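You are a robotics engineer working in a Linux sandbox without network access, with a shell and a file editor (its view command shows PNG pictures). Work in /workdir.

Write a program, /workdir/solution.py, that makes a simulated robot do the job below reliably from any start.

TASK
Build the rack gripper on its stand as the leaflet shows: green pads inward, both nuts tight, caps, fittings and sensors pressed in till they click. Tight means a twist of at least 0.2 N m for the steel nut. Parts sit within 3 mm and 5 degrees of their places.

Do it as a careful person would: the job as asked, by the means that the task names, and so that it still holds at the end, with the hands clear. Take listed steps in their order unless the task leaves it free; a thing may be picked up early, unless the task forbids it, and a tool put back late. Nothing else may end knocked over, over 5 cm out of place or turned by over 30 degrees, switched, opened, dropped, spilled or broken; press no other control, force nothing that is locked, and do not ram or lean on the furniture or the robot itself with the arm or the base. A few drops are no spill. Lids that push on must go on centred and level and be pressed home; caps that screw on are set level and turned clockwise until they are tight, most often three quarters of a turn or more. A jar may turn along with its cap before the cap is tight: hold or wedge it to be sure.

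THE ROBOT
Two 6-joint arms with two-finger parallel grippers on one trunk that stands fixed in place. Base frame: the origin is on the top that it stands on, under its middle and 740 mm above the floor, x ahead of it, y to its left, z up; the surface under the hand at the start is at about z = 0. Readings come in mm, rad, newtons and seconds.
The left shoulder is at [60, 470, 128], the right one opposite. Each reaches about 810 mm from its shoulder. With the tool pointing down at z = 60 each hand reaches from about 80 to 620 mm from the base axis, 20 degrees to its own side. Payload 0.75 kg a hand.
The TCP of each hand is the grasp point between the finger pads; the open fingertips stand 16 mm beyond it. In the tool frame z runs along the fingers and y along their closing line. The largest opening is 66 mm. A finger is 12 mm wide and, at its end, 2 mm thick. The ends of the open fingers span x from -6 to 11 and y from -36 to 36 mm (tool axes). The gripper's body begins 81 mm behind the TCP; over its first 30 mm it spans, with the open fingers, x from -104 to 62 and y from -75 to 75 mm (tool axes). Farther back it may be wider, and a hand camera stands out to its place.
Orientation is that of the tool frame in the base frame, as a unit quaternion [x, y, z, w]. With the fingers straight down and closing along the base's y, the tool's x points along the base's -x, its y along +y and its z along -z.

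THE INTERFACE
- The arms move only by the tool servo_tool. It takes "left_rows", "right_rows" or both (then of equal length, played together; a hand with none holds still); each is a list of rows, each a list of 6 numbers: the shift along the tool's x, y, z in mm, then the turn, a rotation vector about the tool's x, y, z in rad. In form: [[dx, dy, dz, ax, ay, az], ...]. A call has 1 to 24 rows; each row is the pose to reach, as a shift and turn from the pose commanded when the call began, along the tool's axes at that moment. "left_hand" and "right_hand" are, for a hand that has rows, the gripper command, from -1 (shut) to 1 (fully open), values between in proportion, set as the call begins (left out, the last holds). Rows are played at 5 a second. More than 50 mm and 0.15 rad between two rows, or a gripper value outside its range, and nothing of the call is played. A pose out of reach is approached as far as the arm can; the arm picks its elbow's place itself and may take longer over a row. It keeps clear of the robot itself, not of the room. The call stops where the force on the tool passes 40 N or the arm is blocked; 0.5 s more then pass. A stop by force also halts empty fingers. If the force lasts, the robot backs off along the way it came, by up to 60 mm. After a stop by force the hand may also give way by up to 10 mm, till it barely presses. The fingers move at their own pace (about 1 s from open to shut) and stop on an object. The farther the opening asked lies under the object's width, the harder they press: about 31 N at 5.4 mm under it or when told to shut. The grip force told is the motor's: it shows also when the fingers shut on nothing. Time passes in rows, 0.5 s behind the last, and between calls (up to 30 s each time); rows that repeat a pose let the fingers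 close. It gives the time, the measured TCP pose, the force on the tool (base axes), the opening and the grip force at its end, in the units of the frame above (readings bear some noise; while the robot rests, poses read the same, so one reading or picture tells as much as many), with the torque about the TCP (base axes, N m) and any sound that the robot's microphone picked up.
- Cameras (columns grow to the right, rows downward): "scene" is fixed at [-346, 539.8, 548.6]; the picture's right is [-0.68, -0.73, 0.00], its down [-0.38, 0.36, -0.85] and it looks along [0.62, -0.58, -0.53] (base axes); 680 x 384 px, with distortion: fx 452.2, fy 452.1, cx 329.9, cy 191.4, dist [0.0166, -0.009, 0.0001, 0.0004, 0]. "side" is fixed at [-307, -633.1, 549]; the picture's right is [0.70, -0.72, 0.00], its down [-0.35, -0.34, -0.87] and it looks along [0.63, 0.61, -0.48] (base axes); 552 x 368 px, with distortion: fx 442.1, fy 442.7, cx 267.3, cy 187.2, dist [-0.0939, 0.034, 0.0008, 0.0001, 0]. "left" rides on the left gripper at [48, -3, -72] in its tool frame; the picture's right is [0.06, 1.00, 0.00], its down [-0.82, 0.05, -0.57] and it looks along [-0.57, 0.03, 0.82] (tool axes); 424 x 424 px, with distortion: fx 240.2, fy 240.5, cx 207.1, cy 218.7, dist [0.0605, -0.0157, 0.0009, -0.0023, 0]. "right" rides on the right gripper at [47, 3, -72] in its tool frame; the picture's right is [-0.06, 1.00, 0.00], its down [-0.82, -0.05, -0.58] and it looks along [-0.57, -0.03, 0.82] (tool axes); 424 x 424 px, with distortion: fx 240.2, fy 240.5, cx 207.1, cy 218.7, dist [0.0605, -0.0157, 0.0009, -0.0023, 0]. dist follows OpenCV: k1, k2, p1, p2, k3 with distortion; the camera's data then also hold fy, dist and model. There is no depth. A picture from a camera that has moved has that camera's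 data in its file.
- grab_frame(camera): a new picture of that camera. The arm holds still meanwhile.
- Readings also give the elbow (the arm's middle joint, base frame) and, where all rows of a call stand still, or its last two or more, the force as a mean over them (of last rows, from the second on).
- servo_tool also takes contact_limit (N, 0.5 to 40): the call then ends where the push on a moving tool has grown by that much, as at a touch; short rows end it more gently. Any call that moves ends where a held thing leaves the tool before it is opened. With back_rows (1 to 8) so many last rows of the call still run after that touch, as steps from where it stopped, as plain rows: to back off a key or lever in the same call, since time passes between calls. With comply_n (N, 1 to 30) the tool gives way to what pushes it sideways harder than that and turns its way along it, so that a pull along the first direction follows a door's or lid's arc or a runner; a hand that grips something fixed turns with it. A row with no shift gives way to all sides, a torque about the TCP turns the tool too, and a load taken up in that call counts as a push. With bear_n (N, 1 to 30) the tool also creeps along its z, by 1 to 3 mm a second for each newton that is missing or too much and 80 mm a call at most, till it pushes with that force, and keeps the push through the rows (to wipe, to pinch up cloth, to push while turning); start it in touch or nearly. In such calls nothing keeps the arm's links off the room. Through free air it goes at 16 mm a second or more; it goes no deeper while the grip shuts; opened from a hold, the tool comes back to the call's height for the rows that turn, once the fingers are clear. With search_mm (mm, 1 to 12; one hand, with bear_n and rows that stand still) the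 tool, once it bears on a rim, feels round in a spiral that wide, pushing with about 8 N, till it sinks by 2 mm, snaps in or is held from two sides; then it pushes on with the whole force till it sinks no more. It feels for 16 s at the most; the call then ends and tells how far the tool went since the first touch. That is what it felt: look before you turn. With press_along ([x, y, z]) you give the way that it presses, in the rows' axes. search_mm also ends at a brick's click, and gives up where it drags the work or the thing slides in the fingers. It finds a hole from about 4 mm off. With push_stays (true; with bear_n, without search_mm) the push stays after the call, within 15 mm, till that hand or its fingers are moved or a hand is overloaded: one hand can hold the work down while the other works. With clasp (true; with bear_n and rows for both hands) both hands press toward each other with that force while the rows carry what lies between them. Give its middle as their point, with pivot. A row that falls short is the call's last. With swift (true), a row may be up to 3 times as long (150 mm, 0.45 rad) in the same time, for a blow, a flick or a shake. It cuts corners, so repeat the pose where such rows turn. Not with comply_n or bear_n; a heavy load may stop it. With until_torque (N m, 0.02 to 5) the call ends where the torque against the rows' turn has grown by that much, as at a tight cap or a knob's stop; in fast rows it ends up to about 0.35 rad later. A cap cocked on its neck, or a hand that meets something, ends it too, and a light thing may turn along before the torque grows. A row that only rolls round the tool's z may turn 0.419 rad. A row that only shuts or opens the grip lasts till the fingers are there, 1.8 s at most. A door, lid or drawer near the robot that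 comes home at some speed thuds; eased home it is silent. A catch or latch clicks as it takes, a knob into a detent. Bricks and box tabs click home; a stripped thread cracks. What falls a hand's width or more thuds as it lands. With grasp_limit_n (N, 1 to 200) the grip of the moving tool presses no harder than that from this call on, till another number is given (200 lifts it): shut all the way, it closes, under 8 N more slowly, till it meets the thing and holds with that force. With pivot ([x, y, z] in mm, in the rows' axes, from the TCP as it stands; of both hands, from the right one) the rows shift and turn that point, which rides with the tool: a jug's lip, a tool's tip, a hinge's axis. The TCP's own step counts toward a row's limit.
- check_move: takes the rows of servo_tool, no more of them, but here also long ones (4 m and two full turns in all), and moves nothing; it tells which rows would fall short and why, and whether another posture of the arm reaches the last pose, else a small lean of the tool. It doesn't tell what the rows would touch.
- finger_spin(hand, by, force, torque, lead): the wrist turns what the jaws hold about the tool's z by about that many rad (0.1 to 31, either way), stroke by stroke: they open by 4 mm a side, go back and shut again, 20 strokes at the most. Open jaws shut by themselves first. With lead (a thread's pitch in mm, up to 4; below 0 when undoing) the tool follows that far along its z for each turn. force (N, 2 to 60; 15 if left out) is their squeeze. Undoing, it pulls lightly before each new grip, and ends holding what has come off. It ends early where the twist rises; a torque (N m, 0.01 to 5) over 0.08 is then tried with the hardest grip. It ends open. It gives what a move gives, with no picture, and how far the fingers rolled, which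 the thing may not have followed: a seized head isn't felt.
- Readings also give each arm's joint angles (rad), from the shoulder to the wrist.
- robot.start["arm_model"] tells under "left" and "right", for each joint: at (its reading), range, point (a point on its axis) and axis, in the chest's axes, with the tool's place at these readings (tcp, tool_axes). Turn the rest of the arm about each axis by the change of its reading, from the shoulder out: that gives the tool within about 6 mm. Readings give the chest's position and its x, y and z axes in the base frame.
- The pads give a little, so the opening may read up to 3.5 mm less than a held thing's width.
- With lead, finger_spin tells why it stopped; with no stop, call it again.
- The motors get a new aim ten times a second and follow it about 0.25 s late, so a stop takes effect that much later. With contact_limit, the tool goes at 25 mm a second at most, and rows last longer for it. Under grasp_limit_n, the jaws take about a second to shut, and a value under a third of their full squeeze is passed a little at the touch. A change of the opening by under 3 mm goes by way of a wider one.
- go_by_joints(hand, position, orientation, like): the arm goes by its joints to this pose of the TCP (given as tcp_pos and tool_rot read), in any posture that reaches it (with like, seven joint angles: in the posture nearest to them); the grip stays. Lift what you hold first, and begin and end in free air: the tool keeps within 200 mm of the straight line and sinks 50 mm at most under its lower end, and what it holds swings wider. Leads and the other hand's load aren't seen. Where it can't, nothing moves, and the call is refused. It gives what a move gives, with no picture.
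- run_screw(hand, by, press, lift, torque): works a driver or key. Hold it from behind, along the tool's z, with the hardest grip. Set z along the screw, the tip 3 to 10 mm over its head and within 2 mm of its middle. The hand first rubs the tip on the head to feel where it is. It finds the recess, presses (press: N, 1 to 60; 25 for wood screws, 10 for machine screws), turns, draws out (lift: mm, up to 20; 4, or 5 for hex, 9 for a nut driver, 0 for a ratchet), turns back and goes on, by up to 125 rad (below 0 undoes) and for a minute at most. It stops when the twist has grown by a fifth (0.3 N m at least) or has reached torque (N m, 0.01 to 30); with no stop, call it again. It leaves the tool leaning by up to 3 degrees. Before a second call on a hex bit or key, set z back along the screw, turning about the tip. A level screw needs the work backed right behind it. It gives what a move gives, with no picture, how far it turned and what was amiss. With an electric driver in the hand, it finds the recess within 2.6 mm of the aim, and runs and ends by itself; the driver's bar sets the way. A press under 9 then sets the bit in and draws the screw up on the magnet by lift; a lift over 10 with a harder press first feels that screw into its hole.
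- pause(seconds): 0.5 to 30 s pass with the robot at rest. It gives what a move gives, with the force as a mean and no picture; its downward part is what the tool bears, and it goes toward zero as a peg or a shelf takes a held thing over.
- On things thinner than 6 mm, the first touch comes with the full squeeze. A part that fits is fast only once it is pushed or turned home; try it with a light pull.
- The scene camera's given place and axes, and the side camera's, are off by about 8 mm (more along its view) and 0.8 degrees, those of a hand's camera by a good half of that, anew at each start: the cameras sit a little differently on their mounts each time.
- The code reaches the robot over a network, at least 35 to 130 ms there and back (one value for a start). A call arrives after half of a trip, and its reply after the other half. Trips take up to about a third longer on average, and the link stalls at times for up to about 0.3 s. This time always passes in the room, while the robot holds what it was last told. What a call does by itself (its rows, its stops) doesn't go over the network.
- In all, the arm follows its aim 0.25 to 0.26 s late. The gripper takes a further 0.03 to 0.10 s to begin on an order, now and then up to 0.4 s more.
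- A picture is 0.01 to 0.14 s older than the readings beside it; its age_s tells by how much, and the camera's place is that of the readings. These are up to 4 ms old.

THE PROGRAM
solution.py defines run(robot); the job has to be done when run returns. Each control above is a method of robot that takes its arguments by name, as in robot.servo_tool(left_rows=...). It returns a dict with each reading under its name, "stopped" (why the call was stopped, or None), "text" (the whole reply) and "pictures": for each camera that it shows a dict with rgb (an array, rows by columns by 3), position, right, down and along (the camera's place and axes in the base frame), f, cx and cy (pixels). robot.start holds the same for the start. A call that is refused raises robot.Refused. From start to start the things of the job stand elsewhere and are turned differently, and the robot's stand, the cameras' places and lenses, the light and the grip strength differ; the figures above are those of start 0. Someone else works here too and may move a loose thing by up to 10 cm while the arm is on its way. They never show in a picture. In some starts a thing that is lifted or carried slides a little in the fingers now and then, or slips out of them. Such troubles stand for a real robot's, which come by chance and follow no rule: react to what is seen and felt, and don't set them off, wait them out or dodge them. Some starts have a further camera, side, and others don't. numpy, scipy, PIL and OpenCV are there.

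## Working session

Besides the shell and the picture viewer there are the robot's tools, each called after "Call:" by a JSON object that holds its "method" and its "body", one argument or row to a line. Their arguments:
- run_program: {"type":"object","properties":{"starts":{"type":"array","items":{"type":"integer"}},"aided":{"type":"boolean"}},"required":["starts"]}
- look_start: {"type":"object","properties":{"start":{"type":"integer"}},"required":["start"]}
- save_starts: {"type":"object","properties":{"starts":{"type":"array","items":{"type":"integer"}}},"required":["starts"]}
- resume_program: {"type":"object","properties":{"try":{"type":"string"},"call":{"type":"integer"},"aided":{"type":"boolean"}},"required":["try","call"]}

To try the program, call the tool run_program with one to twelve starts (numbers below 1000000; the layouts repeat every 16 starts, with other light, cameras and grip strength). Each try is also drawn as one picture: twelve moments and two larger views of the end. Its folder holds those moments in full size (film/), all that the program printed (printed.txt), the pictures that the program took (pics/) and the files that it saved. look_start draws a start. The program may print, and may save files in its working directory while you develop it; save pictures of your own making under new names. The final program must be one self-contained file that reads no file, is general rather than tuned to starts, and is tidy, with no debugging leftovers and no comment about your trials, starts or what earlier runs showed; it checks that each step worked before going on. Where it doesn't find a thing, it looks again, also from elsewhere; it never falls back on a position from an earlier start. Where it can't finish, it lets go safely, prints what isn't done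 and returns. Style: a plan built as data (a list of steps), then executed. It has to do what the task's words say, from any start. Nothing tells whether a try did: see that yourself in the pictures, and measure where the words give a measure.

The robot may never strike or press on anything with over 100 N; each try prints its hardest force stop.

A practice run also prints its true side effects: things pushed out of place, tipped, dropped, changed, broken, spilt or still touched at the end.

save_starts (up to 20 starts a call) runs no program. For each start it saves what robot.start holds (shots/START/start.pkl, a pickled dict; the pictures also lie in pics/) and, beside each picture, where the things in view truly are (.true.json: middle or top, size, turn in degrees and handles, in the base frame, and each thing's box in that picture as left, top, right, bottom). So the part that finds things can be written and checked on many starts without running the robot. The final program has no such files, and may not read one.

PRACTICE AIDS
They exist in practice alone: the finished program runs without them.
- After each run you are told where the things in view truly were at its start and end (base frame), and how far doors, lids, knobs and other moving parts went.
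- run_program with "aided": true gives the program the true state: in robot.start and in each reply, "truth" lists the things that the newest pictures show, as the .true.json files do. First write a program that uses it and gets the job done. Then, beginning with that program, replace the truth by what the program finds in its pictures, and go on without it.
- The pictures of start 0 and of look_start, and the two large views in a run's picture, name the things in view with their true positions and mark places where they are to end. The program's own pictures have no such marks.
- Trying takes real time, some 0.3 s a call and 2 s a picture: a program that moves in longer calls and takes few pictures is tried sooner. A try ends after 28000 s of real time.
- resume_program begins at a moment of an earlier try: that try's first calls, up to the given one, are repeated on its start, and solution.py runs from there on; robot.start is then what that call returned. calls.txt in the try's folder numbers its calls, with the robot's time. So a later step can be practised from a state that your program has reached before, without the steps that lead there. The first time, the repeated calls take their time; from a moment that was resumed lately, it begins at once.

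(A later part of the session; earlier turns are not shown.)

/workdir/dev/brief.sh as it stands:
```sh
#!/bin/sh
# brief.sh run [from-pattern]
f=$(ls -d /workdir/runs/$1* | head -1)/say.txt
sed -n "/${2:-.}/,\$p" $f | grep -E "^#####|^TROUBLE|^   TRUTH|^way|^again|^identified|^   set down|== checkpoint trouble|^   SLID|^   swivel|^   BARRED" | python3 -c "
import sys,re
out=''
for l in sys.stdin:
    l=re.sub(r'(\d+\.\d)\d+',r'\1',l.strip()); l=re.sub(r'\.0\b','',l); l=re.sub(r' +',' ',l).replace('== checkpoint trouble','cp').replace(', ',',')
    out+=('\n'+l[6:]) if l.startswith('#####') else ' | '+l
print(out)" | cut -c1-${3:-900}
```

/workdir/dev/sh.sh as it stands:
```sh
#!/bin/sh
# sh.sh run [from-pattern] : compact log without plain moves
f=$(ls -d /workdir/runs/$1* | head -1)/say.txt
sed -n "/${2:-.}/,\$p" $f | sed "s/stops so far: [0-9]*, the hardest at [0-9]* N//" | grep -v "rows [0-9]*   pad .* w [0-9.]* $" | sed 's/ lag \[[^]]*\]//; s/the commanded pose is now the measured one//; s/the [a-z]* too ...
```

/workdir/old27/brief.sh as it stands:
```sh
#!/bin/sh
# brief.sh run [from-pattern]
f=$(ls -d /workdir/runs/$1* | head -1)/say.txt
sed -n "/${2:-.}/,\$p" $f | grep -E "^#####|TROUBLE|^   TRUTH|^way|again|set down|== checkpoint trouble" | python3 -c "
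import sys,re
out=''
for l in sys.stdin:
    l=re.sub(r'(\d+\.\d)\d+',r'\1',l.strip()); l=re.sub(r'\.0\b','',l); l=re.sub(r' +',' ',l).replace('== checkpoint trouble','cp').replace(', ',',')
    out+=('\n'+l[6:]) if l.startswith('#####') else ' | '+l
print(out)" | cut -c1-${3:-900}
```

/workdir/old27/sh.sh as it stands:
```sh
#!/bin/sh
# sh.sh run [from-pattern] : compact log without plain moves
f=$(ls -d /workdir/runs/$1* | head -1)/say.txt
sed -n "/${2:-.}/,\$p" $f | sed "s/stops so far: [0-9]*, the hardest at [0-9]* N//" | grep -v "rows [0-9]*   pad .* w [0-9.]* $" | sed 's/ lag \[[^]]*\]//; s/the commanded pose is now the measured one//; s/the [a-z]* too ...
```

Call:
{"method": "run_program", "body": {
  "starts": [125,126,127,128,129,131,132,133,135,136,137,138],
  "aided": true
}}

```text
start 125: the program ran to its end; ended at 643 s after 461 calls; force stops 0; side effects: none; picture: runs/029_start125/film.png
truly, at the start (base frame, mm): wrist plate middle [353.0, 353.0, 5.0], turned 177.0 degrees; gripper housing middle [280.0, 212.0, 9.0], turned 144.0 degrees; brass pinion middle [302.0, -321.0, 11.0], turned -62.0 degrees; gripper cover middle [475.0, -30.0, 4.0], turned -82.0 degrees; toothed jaw middle [313.0, -464.0, 21.0], turned 156.0 degrees; gripper finger middle [488.0, -334.0, 40.0], turned -136.0 degrees; toothed jaw middle [286.0, -230.0, 21.0], turned 75.0 degrees; gripper finger middle [520.0, -262.0, 40.0], turned 151.0 degrees; steel nut middle [133.0, -308.0, 8.0], turned -53.0 degrees; finger cap middle [422.0, -311.0, 8.0], turned 22.0 degrees; air fitting middle [478.0, -17.0, 22.0], turned 103.0 degrees; jaw sensor middle [518.0, -440.0, 20.0], turned 161.0 degrees; steel nut middle [220.0, -304.0, 8.0], turned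 -78.0 degrees; finger cap middle [405.0, -432.0, 8.0], turned 106.0 degrees; air fitting middle [264.0, -108.0, 14.0], turned 112.0 degrees; jaw sensor middle [177.0, -150.0, 20.0], turned 17.0 degrees
truly, at the end (base frame, mm): wrist plate middle [364.0, -10.0, 39.0], turned -90.0 degrees; gripper housing middle [365.0, -10.0, 53.0], turned -91.0 degrees; brass pinion middle [364.0, -11.0, 63.0], turned 26.0 degrees; gripper cover middle [475.0, -30.0, 4.0], turned -82.0 degrees; toothed jaw middle [365.0, 13.0, 73.0], turned 89.0 degrees; gripper finger middle [488.0, -334.0, 40.0], turned -136.0 degrees; toothed jaw middle [364.0, -33.0, 73.0], turned -90.0 degrees; gripper finger middle [520.0, -262.0, 40.0], turned 151.0 degrees; steel nut middle [133.0, -308.0, 8.0], turned -53.0 degrees; finger cap middle [422.0, -311.0, 8.0], turned 22.0 degrees; air fitting middle [145.0, -39.0, 14.0], turned 72.0 degrees; jaw sensor middle [518.0, -440.0, 20.0], turned 161.0 degrees; steel nut middle [220.0, -304.0, 8.0], turned -78.0 degrees; finger cap middle [405.0, -432.0, 8.0], turned 106.0 degrees; air fitting middle [264.0, -108.0, 14.0], turned 112.0 degrees; jaw sensor middle [177.0, -150.0, 20.0], turned 17.0 degrees
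mount: cover: no way was found to carry the cover
mount: cover: no way was found to carry the cover
mount: cover: no way was found to carry the cover
mount: cover: no way was found to carry the cover
mount: cover: no way was found to carry the cover
mount: cover: no way was found to carry the cover
Not done: mount: cover, start on its stud: left nut, tighten: left nut, start on its stud: right nut, tighten: right nut, mount: left finger, mount: right finger, plug in: left cap, press home: left cap, plug in: right cap, press home: right cap, centre: left jaw, centre: right jaw, plug in: left fitting, press home: left fitting, plug in: right fitting, press home: right fitting, plug in: left sensor, press home: left sensor, plug in: right sensor, press home: right sensor

start 126: the program ran to its end; ended at 640 s after 458 calls; force stops 0; side effects: none; picture: runs/029_start126/film.png
truly, at the start (base frame, mm): wrist plate middle [415.0, 220.0, 5.0], turned 23.0 degrees; gripper housing middle [156.0, 287.0, 9.0], turned 34.0 degrees; brass pinion middle [113.0, -58.0, 11.0], turned 169.0 degrees; gripper cover middle [365.0, 421.0, 4.0], turned 134.0 degrees; toothed jaw middle [256.0, -239.0, 21.0], turned -38.0 degrees; gripper finger middle [367.0, -296.0, 40.0], turned 48.0 degrees; toothed jaw middle [44.0, -120.0, 21.0], turned -81.0 degrees; gripper finger middle [430.0, -177.0, 40.0], turned 68.0 degrees; steel nut middle [46.0, -330.0, 8.0], turned -7.0 degrees; finger cap middle [402.0, -55.0, 8.0], turned 54.0 degrees; air fitting middle [273.0, -151.0, 14.0], turned -158.0 degrees; jaw sensor middle [483.0, -204.0, 20.0], turned 155.0 degrees; steel nut middle [444.0, -260.0, 8.0], turned -10.0 degrees; finger cap middle [527.0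, -249.0, 8.0], turned -176.0 degrees; air fitting middle [338.0, -390.0, 14.0], turned -179.0 degrees; jaw sensor middle [408.0, -363.0, 20.0], turned 22.0 degrees
truly, at the end (base frame, mm): wrist plate middle [315.0, 40.0, 39.0], turned -90.0 degrees; gripper housing middle [315.0, 40.0, 53.0], turned -90.0 degrees; brass pinion middle [314.0, 40.0, 63.0], turned 78.0 degrees; gripper cover middle [365.0, 421.0, 4.0], turned 134.0 degrees; toothed jaw middle [315.0, 16.0, 73.0], turned -90.0 degrees; gripper finger middle [367.0, -296.0, 40.0], turned 48.0 degrees; toothed jaw middle [314.0, 63.0, 73.0], turned 90.0 degrees; gripper finger middle [430.0, -177.0, 40.0], turned 68.0 degrees; steel nut middle [46.0, -330.0, 8.0], turned -7.0 degrees; finger cap middle [402.0, -55.0, 8.0], turned 54.0 degrees; air fitting middle [273.0, -151.0, 14.0], turned -158.0 degrees; jaw sensor middle [483.0, -204.0, 20.0], turned 155.0 degrees; steel nut middle [444.0, -260.0, 8.0], turned -10.0 degrees; finger cap middle [527.0, -249.0, 8.0], turned -176.0 degrees; air fitting middle [338.0, -390.0, 14.0], turned -179.0 degrees; jaw sensor middle [408.0, -363.0, 20.0], turned 22.0 degrees
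mount: cover: no way was found to carry the cover
mount: cover: no way was found to carry the cover
mount: cover: no way was found to carry the cover
mount: cover: no way was found to carry the cover
mount: cover: no way was found to carry the cover
mount: cover: no way was found to carry the cover
Not done: mount: cover, start on its stud: left nut, tighten: left nut, start on its stud: right nut, tighten: right nut, mount: left finger, mount: right finger, plug in: left cap, press home: left cap, plug in: right cap, press home: right cap, centre: left jaw, centre: right jaw, plug in: left fitting, press home: left fitting, plug in: right fitting, press home: right fitting, plug in: left sensor, press home: left sensor, plug in: right sensor, press home: right sensor

start 127: the program ran to its end; ended at 745 s after 579 calls; force stops 0; side effects: none; picture: runs/029_start127/film.png
truly, at the start (base frame, mm): wrist plate middle [123.0, 31.0, 5.0], turned 79.0 degrees; gripper housing middle [165.0, 300.0, 9.0], turned -171.0 degrees; brass pinion middle [174.0, -260.0, 11.0], turned -48.0 degrees; gripper cover middle [399.0, 156.0, 4.0], turned -161.0 degrees; toothed jaw middle [49.0, -125.0, 21.0], turned 76.0 degrees; gripper finger middle [617.0, -395.0, 40.0], turned 178.0 degrees; toothed jaw middle [340.0, -198.0, 21.0], turned -97.0 degrees; gripper finger middle [452.0, -340.0, 40.0], turned 29.0 degrees; steel nut middle [396.0, -406.0, 8.0], turned -2.0 degrees; finger cap middle [470.0, -103.0, 8.0], turned 66.0 degrees; air fitting middle [87.0, -334.0, 14.0], turned 139.0 degrees; jaw sensor middle [307.0, 149.0, 20.0], turned -155.0 degrees; steel nut middle [236.0, -176.0, 8.0], turned -86.0 degrees; finger cap middle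 [594.0, -353.0, 8.0], turned 109.0 degrees; air fitting middle [536.0, -302.0, 14.0], turned 2.0 degrees; jaw sensor middle [258.0, -334.0, 20.0], turned -16.0 degrees
truly, at the end (base frame, mm): wrist plate middle [365.0, -10.0, 39.0], turned -90.0 degrees; gripper housing middle [365.0, -10.0, 53.0], turned -90.0 degrees; brass pinion middle [364.0, -10.0, 63.0], turned 45.0 degrees; gripper cover middle [399.0, 156.0, 4.0], turned -161.0 degrees; toothed jaw middle [364.0, -33.0, 73.0], turned -90.0 degrees; gripper finger middle [617.0, -395.0, 40.0], turned 178.0 degrees; toothed jaw middle [364.0, 13.0, 73.0], turned 90.0 degrees; gripper finger middle [452.0, -340.0, 40.0], turned 29.0 degrees; steel nut middle [396.0, -406.0, 8.0], turned -2.0 degrees; finger cap middle [470.0, -103.0, 8.0], turned 66.0 degrees; air fitting middle [87.0, -334.0, 14.0], turned 139.0 degrees; jaw sensor middle [188.0, -24.0, 20.0], turned -159.0 degrees; steel nut middle [236.0, -176.0, 8.0], turned -86.0 degrees; finger cap middle [594.0, -353.0, 8.0], turned 109.0 degrees; air fitting middle [536.0, -302.0, 14.0], turned 2.0 degrees; jaw sensor middle [258.0, -334.0, 20.0], turned -16.0 degrees
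mount: left jaw: the jaw slipped out of the hand
mount: cover: no way was found to carry the cover
mount: cover: no way was found to carry the cover
mount: cover: no way was found to carry the cover
mount: cover: no way was found to carry the cover
mount: cover: no way was found to carry the cover
mount: cover: no way was found to carry the cover
Not done: mount: cover, start on its stud: left nut, tighten: left nut, start on its stud: right nut, tighten: right nut, mount: left finger, mount: right finger, plug in: left cap, press home: left cap, plug in: right cap, press home: right cap, centre: left jaw, centre: right jaw, plug in: left fitting, press home: left fitting, plug in: right fitting, press home: right fitting, plug in: left sensor, press home: left sensor, plug in: right sensor, press home: right sensor

start 128: the program ran to its end; ended at 586 s after 450 calls; force stops 0; side effects: none; picture: runs/029_start128/film.png
truly, at the start (base frame, mm): wrist plate middle [326.0, 291.0, 5.0], turned 90.0 degrees; gripper housing middle [148.0, 258.0, 9.0], turned -8.0 degrees; brass pinion middle [415.0, 123.0, 11.0], turned 45.0 degrees; gripper cover middle [449.0, 315.0, 4.0], turned -9.0 degrees; toothed jaw middle [52.0, -212.0, 21.0], turned -155.0 degrees; gripper finger middle [413.0, -223.0, 40.0], turned 84.0 degrees; toothed jaw middle [527.0, -286.0, 21.0], turned 154.0 degrees; gripper finger middle [286.0, -163.0, 40.0], turned 125.0 degrees; steel nut middle [263.0, -384.0, 8.0], turned -147.0 degrees; finger cap middle [443.0, 17.0, 8.0], turned -137.0 degrees; air fitting middle [118.0, 107.0, 14.0], turned 63.0 degrees; jaw sensor middle [136.0, -38.0, 20.0], turned 119.0 degrees; steel nut middle [182.0, -135.0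, 8.0], turned -54.0 degrees; finger cap middle [127.0, -114.0, 8.0], turned -100.0 degrees; air fitting middle [310.0, -267.0, 14.0], turned -112.0 degrees; jaw sensor middle [398.0, -329.0, 20.0], turned -81.0 degrees
truly, at the end (base frame, mm): wrist plate middle [315.0, 40.0, 39.0], turned -90.0 degrees; gripper housing middle [315.0, 40.0, 53.0], turned -90.0 degrees; brass pinion middle [314.0, 40.0, 63.0], turned -45.0 degrees; gripper cover middle [449.0, 315.0, 4.0], turned -9.0 degrees; toothed jaw middle [315.0, 16.0, 73.0], turned -90.0 degrees; gripper finger middle [413.0, -223.0, 40.0], turned 84.0 degrees; toothed jaw middle [315.0, 62.0, 73.0], turned 90.0 degrees; gripper finger middle [286.0, -163.0, 40.0], turned 125.0 degrees; steel nut middle [263.0, -384.0, 8.0], turned -147.0 degrees; finger cap middle [443.0, 17.0, 8.0], turned -137.0 degrees; air fitting middle [118.0, 107.0, 14.0], turned 63.0 degrees; jaw sensor middle [136.0, -38.0, 20.0], turned 119.0 degrees; steel nut middle [182.0, -135.0, 8.0], turned -54.0 degrees; finger cap middle [127.0, -114.0, 8.0], turned -100.0 degrees; air fitting middle [310.0, -267.0, 14.0], turned -112.0 degrees; jaw sensor middle [398.0, -329.0, 20.0], turned -81.0 degrees
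mount: cover: no way was found to carry the cover
mount: cover: no way was found to carry the cover
mount: cover: no way was found to carry the cover
mount: cover: no way was found to carry the cover
mount: cover: no way was found to carry the cover
mount: cover: no way was found to carry the cover
Not done: mount: cover, start on its stud: left nut, tighten: left nut, start on its stud: right nut, tighten: right nut, mount: left finger, mount: right finger, plug in: left cap, press home: left cap, plug in: right cap, press home: right cap, centre: left jaw, centre: right jaw, plug in: left fitting, press home: left fitting, plug in: right fitting, press home: right fitting, plug in: left sensor, press home: left sensor, plug in: right sensor, press home: right sensor

start 129: the program ran to its end; ended at 569 s after 417 calls; force stops 0; side effects: none; picture: runs/029_start129/film.png
truly, at the start (base frame, mm): wrist plate middle [302.0, 368.0, 5.0], turned -97.0 degrees; gripper housing middle [140.0, 273.0, 9.0], turned 130.0 degrees; brass pinion middle [539.0, -247.0, 11.0], turned 172.0 degrees; gripper cover middle [388.0, 223.0, 4.0], turned -45.0 degrees; toothed jaw middle [176.0, 41.0, 21.0], turned -73.0 degrees; gripper finger middle [445.0, -158.0, 40.0], turned 89.0 degrees; toothed jaw middle [231.0, -183.0, 21.0], turned -104.0 degrees; gripper finger middle [105.0, -277.0, 40.0], turned -139.0 degrees; steel nut middle [98.0, -40.0, 8.0], turned 60.0 degrees; finger cap middle [458.0, 0.0, 8.0], turned 82.0 degrees; air fitting middle [387.0, -281.0, 14.0], turned 0.0 degrees; jaw sensor middle [415.0, -94.0, 20.0], turned 58.0 degrees; steel nut middle [437.0, -427.0, 8.0], turned 15.0 degrees; finger cap middle [428.0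, -284.0, 8.0], turned -140.0 degrees; air fitting middle [430.0, 54.0, 14.0], turned 41.0 degrees; jaw sensor middle [303.0, -414.0, 20.0], turned -31.0 degrees
truly, at the end (base frame, mm): wrist plate middle [315.0, 40.0, 39.0], turned 90.0 degrees; gripper housing middle [316.0, 40.0, 53.0], turned -90.0 degrees; brass pinion middle [315.0, 40.0, 63.0], turned 167.0 degrees; gripper cover middle [388.0, 223.0, 4.0], turned -45.0 degrees; toothed jaw middle [315.0, 62.0, 73.0], turned 90.0 degrees; gripper finger middle [445.0, -158.0, 40.0], turned 89.0 degrees; toothed jaw middle [316.0, 16.0, 73.0], turned -90.0 degrees; gripper finger middle [105.0, -277.0, 40.0], turned -139.0 degrees; steel nut middle [98.0, -40.0, 8.0], turned 60.0 degrees; finger cap middle [458.0, 0.0, 8.0], turned 82.0 degrees; air fitting middle [387.0, -281.0, 14.0], turned 0.0 degrees; jaw sensor middle [415.0, -94.0, 20.0], turned 58.0 degrees; steel nut middle [437.0, -427.0, 8.0], turned 15.0 degrees; finger cap middle [428.0, -284.0, 8.0], turned -140.0 degrees; air fitting middle [430.0, 54.0, 14.0], turned 41.0 degrees; jaw sensor middle [303.0, -414.0, 20.0], turned -31.0 degrees
mount: cover: no way was found to carry the cover
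mount: cover: no way was found to carry the cover
mount: cover: no way was found to carry the cover
mount: cover: no way was found to carry the cover
mount: cover: no way was found to carry the cover
mount: cover: no way was found to carry the cover
Not done: mount: cover, start on its stud: left nut, tighten: left nut, start on its stud: right nut, tighten: right nut, mount: left finger, mount: right finger, plug in: left cap, press home: left cap, plug in: right cap, press home: right cap, centre: left jaw, centre: right jaw, plug in: left fitting, press home: left fitting, plug in: right fitting, press home: right fitting, plug in: left sensor, press home: left sensor, plug in: right sensor, press home: right sensor

start 131: the program ran to its end; ended at 564 s after 402 calls; force stops 0; side effects: none; picture: runs/029_start131/film.png
truly, at the start (base frame, mm): wrist plate middle [452.0, 205.0, 5.0], turned 47.0 degrees; gripper housing middle [273.0, 263.0, 9.0], turned 56.0 degrees; brass pinion middle [80.0, -139.0, 11.0], turned 50.0 degrees; gripper cover middle [422.0, 343.0, 4.0], turned -73.0 degrees; toothed jaw middle [218.0, -92.0, 21.0], turned -58.0 degrees; gripper finger middle [344.0, -486.0, 40.0], turned -3.0 degrees; toothed jaw middle [324.0, -217.0, 21.0], turned -105.0 degrees; gripper finger middle [455.0, -349.0, 40.0], turned -163.0 degrees; steel nut middle [160.0, -336.0, 8.0], turned -165.0 degrees; finger cap middle [296.0, 121.0, 8.0], turned -91.0 degrees; air fitting middle [487.0, -181.0, 14.0], turned -8.0 degrees; jaw sensor middle [508.0, 6.0, 20.0], turned 27.0 degrees; steel nut middle [384.0, -362.0, 8.0], turned 124.0 degrees; finger cap middle [254.0, 31.0, 8.0], turned -148.0 degrees; air fitting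 middle [230.0, -236.0, 14.0], turned 152.0 degrees; jaw sensor middle [307.0, -381.0, 20.0], turned 99.0 degrees
truly, at the end (base frame, mm): wrist plate middle [365.0, -10.0, 39.0], turned 90.0 degrees; gripper housing middle [366.0, -9.0, 53.0], turned -90.0 degrees; brass pinion middle [365.0, -9.0, 63.0], turned 138.0 degrees; gripper cover middle [422.0, 343.0, 4.0], turned -73.0 degrees; toothed jaw middle [365.0, -33.0, 73.0], turned -90.0 degrees; gripper finger middle [344.0, -486.0, 40.0], turned -3.0 degrees; toothed jaw middle [366.0, 16.0, 73.0], turned 90.0 degrees; gripper finger middle [455.0, -349.0, 40.0], turned -163.0 degrees; steel nut middle [160.0, -336.0, 8.0], turned -165.0 degrees; finger cap middle [296.0, 121.0, 8.0], turned -91.0 degrees; air fitting middle [487.0, -181.0, 14.0], turned -8.0 degrees; jaw sensor middle [508.0, 6.0, 20.0], turned 27.0 degrees; steel nut middle [384.0, -362.0, 8.0], turned 124.0 degrees; finger cap middle [254.0, 31.0, 8.0], turned -148.0 degrees; air fitting middle [230.0, -236.0, 14.0], turned 152.0 degrees; jaw sensor middle [307.0, -381.0, 20.0], turned 99.0 degrees
mount: cover: no way was found to carry the cover
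mount: cover: no way was found to carry the cover
mount: cover: no way was found to carry the cover
mount: cover: no way was found to carry the cover
mount: cover: no way was found to carry the cover
mount: cover: no way was found to carry the cover
Not done: mount: cover, start on its stud: left nut, tighten: left nut, start on its stud: right nut, tighten: right nut, mount: left finger, mount: right finger, plug in: left cap, press home: left cap, plug in: right cap, press home: right cap, centre: left jaw, centre: right jaw, plug in: left fitting, press home: left fitting, plug in: right fitting, press home: right fitting, plug in: left sensor, press home: left sensor, plug in: right sensor, press home: right sensor

start 132: the program ran to its end; ended at 683 s after 513 calls; force stops 0; side effects: none; picture: runs/029_start132/film.png
truly, at the start (base frame, mm): wrist plate middle [431.0, 164.0, 5.0], turned -92.0 degrees; gripper housing middle [108.0, 278.0, 9.0], turned 70.0 degrees; brass pinion middle [421.0, -182.0, 11.0], turned 99.0 degrees; gripper cover middle [311.0, 203.0, 4.0], turned -146.0 degrees; toothed jaw middle [170.0, -214.0, 21.0], turned 27.0 degrees; gripper finger middle [425.0, -19.0, 40.0], turned 93.0 degrees; toothed jaw middle [296.0, -249.0, 21.0], turned -94.0 degrees; gripper finger middle [449.0, -353.0, 40.0], turned 1.0 degrees; steel nut middle [273.0, -437.0, 8.0], turned 45.0 degrees; finger cap middle [184.0, -9.0, 8.0], turned -97.0 degrees; air fitting middle [553.0, -346.0, 14.0], turned -30.0 degrees; jaw sensor middle [411.0, -129.0, 20.0], turned -173.0 degrees; steel nut middle [137.0, -348.0, 8.0], turned 137.0 degrees; finger cap middle [413.0, -288.0, 8.0], turned -3.0 degrees; air fitting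 middle [395.0, 199.0, 14.0], turned -30.0 degrees; jaw sensor middle [481.0, -297.0, 20.0], turned -114.0 degrees
truly, at the end (base frame, mm): wrist plate middle [315.0, -10.0, 39.0], turned 89.0 degrees; gripper housing middle [315.0, -10.0, 53.0], turned -91.0 degrees; brass pinion middle [315.0, -9.0, 63.0], turned 141.0 degrees; gripper cover middle [311.0, 203.0, 4.0], turned -146.0 degrees; toothed jaw middle [315.0, 13.0, 73.0], turned 89.0 degrees; gripper finger middle [425.0, -19.0, 40.0], turned 93.0 degrees; toothed jaw middle [314.0, -34.0, 73.0], turned -91.0 degrees; gripper finger middle [449.0, -353.0, 40.0], turned 1.0 degrees; steel nut middle [273.0, -437.0, 8.0], turned 45.0 degrees; finger cap middle [184.0, -9.0, 8.0], turned -97.0 degrees; air fitting middle [553.0, -346.0, 14.0], turned -30.0 degrees; jaw sensor middle [411.0, -129.0, 20.0], turned -173.0 degrees; steel nut middle [137.0, -348.0, 8.0], turned 137.0 degrees; finger cap middle [413.0, -288.0, 8.0], turned -3.0 degrees; air fitting middle [114.0, -44.0, 14.0], turned -14.0 degrees; jaw sensor middle [481.0, -297.0, 20.0], turned -114.0 degrees
mount: cover: no way was found to carry the cover
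mount: cover: no way was found to carry the cover
mount: cover: no way was found to carry the cover
mount: cover: no way was found to carry the cover
mount: cover: no way was found to carry the cover
mount: cover: no way was found to carry the cover
Not done: mount: cover, start on its stud: left nut, tighten: left nut, start on its stud: right nut, tighten: right nut, mount: left finger, mount: right finger, plug in: left cap, press home: left cap, plug in: right cap, press home: right cap, centre: left jaw, centre: right jaw, plug in: left fitting, press home: left fitting, plug in: right fitting, press home: right fitting, plug in: left sensor, press home: left sensor, plug in: right sensor, press home: right sensor

start 133: the program ran to its end; ended at 804 s after 588 calls; force stops 0; side effects: none; picture: runs/029_start133/film.png
truly, at the start (base frame, mm): wrist plate middle [438.0, 96.0, 5.0], turned -94.0 degrees; gripper housing middle [259.0, 330.0, 9.0], turned -78.0 degrees; brass pinion middle [165.0, -51.0, 11.0], turned -13.0 degrees; gripper cover middle [420.0, 228.0, 4.0], turned -134.0 degrees; toothed jaw middle [110.0, -76.0, 21.0], turned 90.0 degrees; gripper finger middle [542.0, -176.0, 40.0], turned -73.0 degrees; toothed jaw middle [488.0, -334.0, 21.0], turned 147.0 degrees; gripper finger middle [377.0, -386.0, 40.0], turned 94.0 degrees; steel nut middle [146.0, -288.0, 8.0], turned 109.0 degrees; finger cap middle [234.0, -111.0, 8.0], turned 95.0 degrees; air fitting middle [290.0, -120.0, 14.0], turned -34.0 degrees; jaw sensor middle [411.0, -240.0, 20.0], turned -11.0 degrees; steel nut middle [620.0, -187.0, 8.0], turned -159.0 degrees; finger cap middle [256.0, -316.0, 8.0], turned -123.0 degrees; air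 fitting middle [181.0, 43.0, 14.0], turned -50.0 degrees; jaw sensor middle [306.0, -255.0, 20.0], turned -12.0 degrees
truly, at the end (base frame, mm): wrist plate middle [315.0, 40.0, 39.0], turned 90.0 degrees; gripper housing middle [315.0, 40.0, 53.0], turned -90.0 degrees; brass pinion middle [314.0, 40.0, 63.0], turned -105.0 degrees; gripper cover middle [420.0, 228.0, 4.0], turned -134.0 degrees; toothed jaw middle [315.0, 17.0, 73.0], turned -90.0 degrees; gripper finger middle [542.0, -176.0, 40.0], turned -73.0 degrees; toothed jaw middle [315.0, 64.0, 73.0], turned 90.0 degrees; gripper finger middle [377.0, -386.0, 40.0], turned 94.0 degrees; steel nut middle [146.0, -288.0, 8.0], turned 109.0 degrees; finger cap middle [234.0, -111.0, 8.0], turned 95.0 degrees; air fitting middle [290.0, -120.0, 14.0], turned -34.0 degrees; jaw sensor middle [411.0, -240.0, 20.0], turned -11.0 degrees; steel nut middle [620.0, -187.0, 8.0], turned -159.0 degrees; finger cap middle [256.0, -316.0, 8.0], turned -123.0 degrees; air fitting middle [181.0, 43.0, 14.0], turned -50.0 degrees; jaw sensor middle [306.0, -255.0, 20.0], turned -12.0 degrees
mount: left jaw: the jaw slipped out of the hand
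mount: cover: no way was found to carry the cover
mount: cover: no way was found to carry the cover
mount: cover: no way was found to carry the cover
mount: cover: no way was found to carry the cover
mount: cover: no way was found to carry the cover
mount: cover: no way was found to carry the cover
Not done: mount: cover, start on its stud: left nut, tighten: left nut, start on its stud: right nut, tighten: right nut, mount: left finger, mount: right finger, plug in: left cap, press home: left cap, plug in: right cap, press home: right cap, centre: left jaw, centre: right jaw, plug in: left fitting, press home: left fitting, plug in: right fitting, press home: right fitting, plug in: left sensor, press home: left sensor, plug in: right sensor, press home: right sensor

start 135: the program ran to its end; ended at 712 s after 565 calls; force stops 0; side effects: none; picture: runs/029_start135/film.png
truly, at the start (base frame, mm): wrist plate middle [378.0, 239.0, 5.0], turned -170.0 degrees; gripper housing middle [233.0, 186.0, 9.0], turned 91.0 degrees; brass pinion middle [270.0, -156.0, 11.0], turned -77.0 degrees; gripper cover middle [398.0, 318.0, 4.0], turned 174.0 degrees; toothed jaw middle [570.0, -263.0, 21.0], turned 159.0 degrees; gripper finger middle [343.0, -179.0, 40.0], turned -94.0 degrees; toothed jaw middle [263.0, -391.0, 21.0], turned 111.0 degrees; gripper finger middle [458.0, -431.0, 40.0], turned -101.0 degrees; steel nut middle [299.0, -278.0, 8.0], turned -49.0 degrees; finger cap middle [676.0, -279.0, 8.0], turned 55.0 degrees; air fitting middle [495.0, -36.0, 14.0], turned -79.0 degrees; jaw sensor middle [139.0, -208.0, 20.0], turned 87.0 degrees; steel nut middle [506.0, -342.0, 8.0], turned -73.0 degrees; finger cap middle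 [261.0, -218.0, 8.0], turned -9.0 degrees; air fitting middle [396.0, -393.0, 14.0], turned 176.0 degrees; jaw sensor middle [477.0, -129.0, 20.0], turned 71.0 degrees
truly, at the end (base frame, mm): wrist plate middle [366.0, -10.0, 39.0], turned 90.0 degrees; gripper housing middle [365.0, -9.0, 53.0], turned -90.0 degrees; brass pinion middle [365.0, -9.0, 63.0], turned 14.0 degrees; gripper cover middle [398.0, 318.0, 4.0], turned 174.0 degrees; toothed jaw middle [570.0, -263.0, 21.0], turned 159.0 degrees; gripper finger middle [343.0, -179.0, 40.0], turned -94.0 degrees; toothed jaw middle [172.0, -25.0, 21.0], turned -1.0 degrees; gripper finger middle [458.0, -431.0, 40.0], turned -101.0 degrees; steel nut middle [299.0, -278.0, 8.0], turned -49.0 degrees; finger cap middle [676.0, -279.0, 8.0], turned 55.0 degrees; air fitting middle [495.0, -36.0, 14.0], turned -79.0 degrees; jaw sensor middle [139.0, -208.0, 20.0], turned 87.0 degrees; steel nut middle [506.0, -342.0, 8.0], turned -73.0 degrees; finger cap middle [261.0, -218.0, 8.0], turned -9.0 degrees; air fitting middle [396.0, -393.0, 14.0], turned 176.0 degrees; jaw sensor middle [477.0, -129.0, 20.0], turned 71.0 degrees
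mount: left jaw: the jaw has slid too far in the fingers
mount: left jaw: the jaw has slid too far in the fingers
mount: left jaw: the jaw has slid too far in the fingers
mount: left jaw: the jaw has slid too far in the fingers
mount: left jaw: the jaw has slid too far in the fingers
mount: left jaw: the jaw has slid too far in the fingers
Not done: mount: left jaw, mount: right jaw, centre: left jaw, centre: right jaw, mount: cover, start on its stud: left nut, tighten: left nut, start on its stud: right nut, tighten: right nut, mount: left finger, mount: right finger, plug in: left cap, press home: left cap, plug in: right cap, press home: right cap, centre: left jaw, centre: right jaw, plug in: left fitting, press home: left fitting, plug in: right fitting, press home: right fitting, plug in: left sensor, press home: left sensor, plug in: right sensor, press home: right sensor

start 136: the program ran to its end; ended at 599 s after 440 calls; force stops 0; side effects: none; picture: runs/029_start136/film.png
truly, at the start (base frame, mm): wrist plate middle [405.0, 176.0, 5.0], turned -119.0 degrees; gripper housing middle [169.0, 254.0, 9.0], turned -35.0 degrees; brass pinion middle [337.0, -251.0, 11.0], turned 167.0 degrees; gripper cover middle [490.0, 299.0, 4.0], turned -9.0 degrees; toothed jaw middle [180.0, 27.0, 21.0], turned 90.0 degrees; gripper finger middle [168.0, -112.0, 40.0], turned -169.0 degrees; toothed jaw middle [395.0, -456.0, 21.0], turned 39.0 degrees; gripper finger middle [511.0, -489.0, 40.0], turned 167.0 degrees; steel nut middle [267.0, -233.0, 8.0], turned 8.0 degrees; finger cap middle [516.0, 66.0, 8.0], turned -155.0 degrees; air fitting middle [116.0, -213.0, 14.0], turned -28.0 degrees; jaw sensor middle [606.0, -319.0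, 20.0], turned 46.0 degrees; steel nut middle [168.0, -330.0, 8.0], turned -57.0 degrees; finger cap middle [672.0, -325.0, 8.0], turned -60.0 degrees; air fitting middle [477.0, 62.0, 14.0], turned 61.0 degrees; jaw sensor middle [530.0, -299.0, 20.0], turned -93.0 degrees
truly, at the end (base frame, mm): wrist plate middle [366.0, -10.0, 39.0], turned -90.0 degrees; gripper housing middle [365.0, -9.0, 53.0], turned -91.0 degrees; brass pinion middle [365.0, -9.0, 63.0], turned -106.0 degrees; gripper cover middle [490.0, 299.0, 4.0], turned -9.0 degrees; toothed jaw middle [366.0, 14.0, 73.0], turned 89.0 degrees; gripper finger middle [168.0, -112.0, 40.0], turned -169.0 degrees; toothed jaw middle [365.0, -33.0, 73.0], turned -91.0 degrees; gripper finger middle [511.0, -489.0, 40.0], turned 167.0 degrees; steel nut middle [267.0, -233.0, 8.0], turned 8.0 degrees; finger cap middle [516.0, 66.0, 8.0], turned -155.0 degrees; air fitting middle [116.0, -213.0, 14.0], turned -28.0 degrees; jaw sensor middle [606.0, -319.0, 20.0], turned 46.0 degrees; steel nut middle [168.0, -330.0, 8.0], turned -57.0 degrees; finger cap middle [672.0, -325.0, 8.0], turned -60.0 degrees; air fitting middle [477.0, 62.0, 14.0], turned 61.0 degrees; jaw sensor middle [530.0, -299.0, 20.0], turned -93.0 degrees
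mount: cover: no way was found to carry the cover
mount: cover: no way was found to carry the cover
mount: cover: no way was found to carry the cover
mount: cover: no way was found to carry the cover
mount: cover: no way was found to carry the cover
mount: cover: no way was found to carry the cover
Not done: mount: cover, start on its stud: left nut, tighten: left nut, start on its stud: right nut, tighten: right nut, mount: left finger, mount: right finger, plug in: left cap, press home: left cap, plug in: right cap, press home: right cap, centre: left jaw, centre: right jaw, plug in: left fitting, press home: left fitting, plug in: right fitting, press home: right fitting, plug in: left sensor, press home: left sensor, plug in: right sensor, press home: right sensor

start 137: the program ran to its end; ended at 683 s after 471 calls; force stops 0; side effects: none; picture: runs/029_start137/film.png
truly, at the start (base frame, mm): wrist plate middle [359.0, 252.0, 5.0], turned -77.0 degrees; gripper housing middle [122.0, 249.0, 9.0], turned -46.0 degrees; brass pinion middle [311.0, -101.0, 11.0], turned 108.0 degrees; gripper cover middle [392.0, 368.0, 4.0], turned 92.0 degrees; toothed jaw middle [233.0, -372.0, 21.0], turned 104.0 degrees; gripper finger middle [190.0, -84.0, 40.0], turned 113.0 degrees; toothed jaw middle [107.0, -221.0, 21.0], turned 38.0 degrees; gripper finger middle [407.0, -360.0, 40.0], turned 71.0 degrees; steel nut middle [267.0, -116.0, 8.0], turned 50.0 degrees; finger cap middle [200.0, -282.0, 8.0], turned -26.0 degrees; air fitting middle [436.0, -103.0, 14.0], turned 157.0 degrees; jaw sensor middle [428.0, -203.0, 20.0], turned 23.0 degrees; steel nut middle [162.0, -380.0, 8.0], turned -152.0 degrees; finger cap middle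 [276.0, 186.0, 8.0], turned 94.0 degrees; air fitting middle [412.0, 86.0, 14.0], turned 175.0 degrees; jaw sensor middle [365.0, -291.0, 20.0], turned -11.0 degrees
truly, at the end (base frame, mm): wrist plate middle [315.0, 40.0, 39.0], turned 90.0 degrees; gripper housing middle [315.0, 40.0, 53.0], turned -90.0 degrees; brass pinion middle [315.0, 41.0, 63.0], turned -165.0 degrees; gripper cover middle [392.0, 368.0, 4.0], turned 92.0 degrees; toothed jaw middle [315.0, 16.0, 73.0], turned -90.0 degrees; gripper finger middle [190.0, -84.0, 40.0], turned 113.0 degrees; toothed jaw middle [316.0, 63.0, 73.0], turned 90.0 degrees; gripper finger middle [407.0, -360.0, 40.0], turned 71.0 degrees; steel nut middle [267.0, -116.0, 8.0], turned 50.0 degrees; finger cap middle [200.0, -282.0, 8.0], turned -26.0 degrees; air fitting middle [436.0, -103.0, 14.0], turned 157.0 degrees; jaw sensor middle [428.0, -203.0, 20.0], turned 23.0 degrees; steel nut middle [162.0, -380.0, 8.0], turned -152.0 degrees; finger cap middle [276.0, 186.0, 8.0], turned 94.0 degrees; air fitting middle [412.0, 86.0, 14.0], turned 175.0 degrees; jaw sensor middle [365.0, -291.0, 20.0], turned -11.0 degrees
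mount: cover: no way was found to carry the cover
mount: cover: no way was found to carry the cover
mount: cover: no way was found to carry the cover
mount: cover: no way was found to carry the cover
mount: cover: no way was found to carry the cover
mount: cover: no way was found to carry the cover
Not done: mount: cover, start on its stud: left nut, tighten: left nut, start on its stud: right nut, tighten: right nut, mount: left finger, mount: right finger, plug in: left cap, press home: left cap, plug in: right cap, press home: right cap, centre: left jaw, centre: right jaw, plug in: left fitting, press home: left fitting, plug in: right fitting, press home: right fitting, plug in: left sensor, press home: left sensor, plug in: right sensor, press home: right sensor

start 138: the program ran to its end; ended at 1434 s after 1094 calls; force stops 0; side effects: none; picture: runs/029_start138/film.png
truly, at the start (base frame, mm): wrist plate middle [230.0, 243.0, 5.0], turned 137.0 degrees; gripper housing middle [35.0, 160.0, 9.0], turned 152.0 degrees; brass pinion middle [481.0, -213.0, 11.0], turned 26.0 degrees; gripper cover middle [272.0, 391.0, 4.0], turned 148.0 degrees; toothed jaw middle [-13.0, -99.0, 21.0], turned 169.0 degrees; gripper finger middle [233.0, -150.0, 40.0], turned 9.0 degrees; toothed jaw middle [320.0, -416.0, 21.0], turned -172.0 degrees; gripper finger middle [135.0, -203.0, 40.0], turned -102.0 degrees; steel nut middle [457.0, -264.0, 8.0], turned -43.0 degrees; finger cap middle [366.0, 11.0, 8.0], turned 95.0 degrees; air fitting middle [414.0, -199.0, 14.0], turned 6.0 degrees; jaw sensor middle [358.0, 110.0, 20.0], turned -69.0 degrees; steel nut middle [43.0, -281.0, 8.0], turned -1.0 degrees; finger cap middle [460.0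, -310.0, 8.0], turned 133.0 degrees; air fitting middle [99.0, -140.0, 14.0], turned -3.0 degrees; jaw sensor middle [314.0, -275.0, 20.0], turned 144.0 degrees
truly, at the end (base frame, mm): wrist plate middle [265.0, 40.0, 39.0], turned 90.0 degrees; gripper housing middle [-19.0, 128.0, 9.0], turned 151.0 degrees; brass pinion middle [481.0, -213.0, 11.0], turned 26.0 degrees; gripper cover middle [272.0, 391.0, 4.0], turned 148.0 degrees; toothed jaw middle [-13.0, -99.0, 21.0], turned 169.0 degrees; gripper finger middle [233.0, -150.0, 40.0], turned 9.0 degrees; toothed jaw middle [320.0, -416.0, 21.0], turned -172.0 degrees; gripper finger middle [135.0, -203.0, 40.0], turned -102.0 degrees; steel nut middle [457.0, -264.0, 8.0], turned -43.0 degrees; finger cap middle [366.0, 11.0, 8.0], turned 95.0 degrees; air fitting middle [414.0, -199.0, 14.0], turned 6.0 degrees; jaw sensor middle [358.0, 110.0, 20.0], turned -69.0 degrees; steel nut middle [43.0, -281.0, 8.0], turned -1.0 degrees; finger cap middle [460.0, -310.0, 8.0], turned 133.0 degrees; air fitting middle [99.0, -140.0, 14.0], turned -3.0 degrees; jaw sensor middle [314.0, -275.0, 20.0], turned 144.0 degrees
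mount: housing: the housing is not where it was
mount: housing: no housing was found
mount: housing: no housing was found
mount: housing: no housing was found
mount: housing: no housing was found
mount: housing: no housing was found
Not done: mount: housing, mount: pinion, mount: left jaw, mount: right jaw, centre: left jaw, centre: right jaw, mount: cover, start on its stud: left nut, tighten: left nut, start on its stud: right nut, tighten: right nut, mount: left finger, mount: right finger, plug in: left cap, press home: left cap, plug in: right cap, press home: right cap, centre: left jaw, centre: right jaw, plug in: left fitting, press home: left fitting, plug in: right fitting, press home: right fitting, plug in: left sensor, press home: left sensor, plug in: right sensor, press home: right sensor
```

```bash
cd /workdir; dev/brief.sh 029_start135 "left jaw" 700 | head -5; echo; dev/brief.sh 029_start138 "housing" 500 | head -8; grep -h BARRED runs/029*/say.txt | cut -c1-250 | head; grep -h -E "SLID|swivel" runs/029*/say.txt | head -20
```

```text
mount: left jaw | way True right 5.2 lean 20 yaw -89 [ 271.4 -388.1 0. ] [364.6 19.7 53.3] [] | SLID [-1.5 0 4.3 -0.4 1.1 0.6] | TROUBLE the jaw has slid too far in the fingers | TRUTH [([570,-263,21],159,0),([264,-392,54],111,0)] | cp call 347 time 450
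mount: left jaw | set down True | TRUTH [([570,-263,21],159,0),([173,-25,21],45,0)]
mount: left jaw | way True left 2.4 lean 8.5e-07 yaw -89 [171.8 -20.4 0. ] [363.2 19.9 53.3] [] | SLID [0.9 0 6.8 0.4 0.3 0] | TROUBLE the jaw has slid too far in the fingers | TRUTH [([570,-263,21],159,0),([173,-26,45],44,1)] | cp call 392 time 515.5
mount: left jaw | set down True | TRUTH [([570,-263,21],159,0),([171,-4,21],-1,0)]


mount: wrist plate | way True left 2.8 lean 0 yaw -90 [230. 242. 0.] [265.1 39.9 33.9] [] | TRUTH [([0,0,39],90,0)]
mount: housing | way True left 2.1 lean 0 yaw -89.9 [ 30. 158. 0.] [264.9 39.6 43.9] [] | TROUBLE the housing is not where it was | TRUTH [([-19,128,9],151,0)] | cp call 227 time 296.1
mount: housing
mount: housing | again housing 0.3 [ 534. -162. 0.] 0 -162 | TROUBLE no housing was found | TRUTH [([-19,128,9],151,0)] | cp call 416 time 535.3
mount: housing
mount: housing | again housing 0.3 [ 534. -162. 0.] 0 -162 | TROUBLE no housing was found | TRUTH [([-19,128,9],151,0)] | cp call 585 time 757.9
mount: housing
   swivel 0.3301540633049945 0.5119055116697196 235 [-1.   -0.16  2.08  0.08  3.   -0.19]
   swivel 0.3869288453085385 0.4869481463397277 64 [ 2.52  0.31 -3.83  0.2  -9.39  0.13]
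   SLID [-0.22 -0.02  0.55 -0.53  4.58  0.03]
   swivel 0.2935140807668854 0.7142547503658777 672 [-0.04 -0.02  2.57  0.3  -0.    0.01]
   SLID [-0.26 -0.01 -2.02 -0.2   4.59  0.03]
   SLID [-0.26 -0.01 -2.03 -0.2   4.59  0.03]
   SLID [-0.26 -0.01 -2.03 -0.2   4.59  0.03]
   SLID [-0.26 -0.01 -2.03 -0.2   4.59  0.03]
   SLID [-1.55  0.03  4.37 -0.46  1.13  0.64]
   SLID [0.92 0.06 6.87 0.44 0.36 0.08]
   SLID [ 1.6   0.22  3.87  0.27 -1.58 -0.02]
   SLID [ 1.72  0.12  4.5   0.11 -1.54 -0.39]
   SLID [ 1.15  0.08  4.95  0.11 -1.5  -0.52]
   SLID [ 0.89  0.1   5.91  0.15 -0.98 -0.61]
   swivel 0.3932539232507397 0.42679726968739357 93 [ 0.71 -0.15 -0.98  0.05  2.5  -0.01]
   swivel 0.2400327209162615 0.4438914697902135 220 [-0.04  0.22  3.38  0.79 -2.82  0.06]
   swivel 0.31849337085604096 0.5571469109336618 222 [ 0.28 -0.17 -0.82  0.12 -7.55  0.52]
   SLID [-0.72  0.16  1.44  0.84  7.5  -0.1 ]
   SLID [-0.72  0.12  1.52  1.02  7.36  0.  ]
```

```bash
cd /workdir; dev/sh.sh 029_start135 "mount: left jaw" 170 | sed -n '1,32p'; sed -n '/mount: left jaw/,$p' runs/029_start135/say.txt | grep -E "^ 3(3[0-9]|4[0-7]) " | cut -c1-150
```

```text
##### mount: left jaw
way True right 5.284388600971942 lean 20.000000000000032 yaw -89.03458918121761 [ 271.42 -388.15    0.  ] [364.6   19.73  53.35] []
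 330 r rows 26 open 53  pad [ 265.1 -369.6  100.8] F [ 0.9 -1.4  5.8] w 52.4 
   332 see jaw 0.64 n259 [ 1.7  1.  -1.6] [ 0.6 -0.6 -2.7]
   336 see jaw 0.58 n250 [0.2 0.3 0.1] [ 0.2 -0.2  0.1]
pick miss [1.19 0.67 0.29]
   342 see jaw 0.54 n252 [-0.2  0.1 -0.6] [-0.1  0.  -0.1]
 343 r rows 6 open 0  pad [ 259.  -356.5   19.8] F [ 0.5 -1.7  6.2] w 36.3 
   346 see jaw held 0.57 n239 [-0.1  0.4  0. ] [-0.  -0.2  0.1]
   346 see jaw held 0.57 n239 [-0.1  0.4  0. ] [-0.  -0.2  0.1]
   346 see jaw held wide 0.67 n238 [-0.5 -0.5  4.4] [-0.5  0.9  0.6]
   SLID [-1.55  0.03  4.37 -0.46  1.13  0.64]
TROUBLE the jaw has slid too far in the fingers
   TRUTH [([570.0, -263.0, 21.0], 159.0, 0), ([264.0, -392.0, 54.0], 111.0, 0)]
== checkpoint trouble call 347 time 450.0
##### mount: left jaw
   352 see jaw held 0.61 n238 [-0.3  0.2 -0.2] [ 0.1  0.2 -0.2]
   352 see jaw held 0.61 n238 [-0.3  0.2 -0.2] [ 0.1  0.2 -0.2]
   352 see jaw held wide 0.62 n238 [-0.3  0.3 -0.4] [ 0.3  0.4 -0.3]
lowered to 1.8 [1.43 1.79 0.64]
lowered to 1.6 [2.09 1.58 0.42]
 360 r rows 3 open 42  pad [198.8   5.1  19.6] F [-0.9 -0.9 -2.9] w 42.5 
 361 r rows 3 open 66  pad [200.5   5.2  20.2] F [ 0.6  4.6 -1.8] w 66.0 
   364 see jaw 0.59 n256 [ 2.5 -1.3  1.4] [ 0.6 -0.1 -0.4]
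   set down True
   TRUTH [([570.0, -263.0, 21.0], 159.0, 0), ([173.0, -25.0, 21.0], 45.0, 0)]
##### mount: left jaw
way True left 2.4905979081477607 lean 8.537736462515939e-07 yaw -89.04962364768642 [171.82 -20.43   0.  ] [363.27  19.99  53.35] []
 372 l rows 26 open 53  pad [193.9   3.9  88.8] F [ 1.  -1.9  5. ] w 53.0 
   374 see stand 0.92 n28 [-1.   0.9  1.5] [ 0.1  0.2 -0.1]
   374 see jaw 0.51 n288 [-0.1 -0.8 -2.6] [ 0.1 -0.3 -0.1]
   378 see jaw 0.45 n288 [-0.9  0.3 -1.1] [-0.   0.1 -0.1]
 330 r rows 26 open 53  pad [ 265.1 -369.6  100.8] lag [ -2 -18   2  -1   3   3] F [ 0.9 -1.4  5.8] w 52.4 
 333 r rows 7   pad [ 262.2 -355.4   57.1] lag [ -1 -16  -1   0  -1  -5] F [ 2.2 -1.9  6.1] w 52.4 
 334 r rows 2   pad [ 260.6 -356.7   49.6] lag [ -1 -10  -3   3   2  -2] F [ 3.  -0.8  5.8] w 52.4 
 337 r rows 2   pad [ 261.3 -355.9   46.6] lag [  0 -14  -3   1   5  -8] F [1.8 0.  6.4] w 52.4 
 338 r rows 3   pad [ 261.3 -356.6   34.5] lag [ -1 -17   0   2   1  -9] F [1.  0.7 6.3] w 52.4 
 339 r rows 3   pad [ 261.7 -357.    23.8] lag [ -1 -19  -1  -1   2   6] F [ 2.  -0.9  6.1] w 52.4 
 340 r rows 2   pad [ 260.2 -356.6   20.5] lag [ -1 -19   3   6  -1  -5] F [1.9 0.6 5.6] w 52.4 
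 343 r rows 6 open 0  pad [ 259.  -356.5   19.8] lag [  0 -15   4   7  -3  -5] F [ 0.5 -1.7  6.2] w 36.3 
 344 r rows 7   pad [ 259.9 -356.3   52.9] lag [ -2  13  11   7   3 -10] F [-0.2  0.7 -9.8] w 36.3 
```

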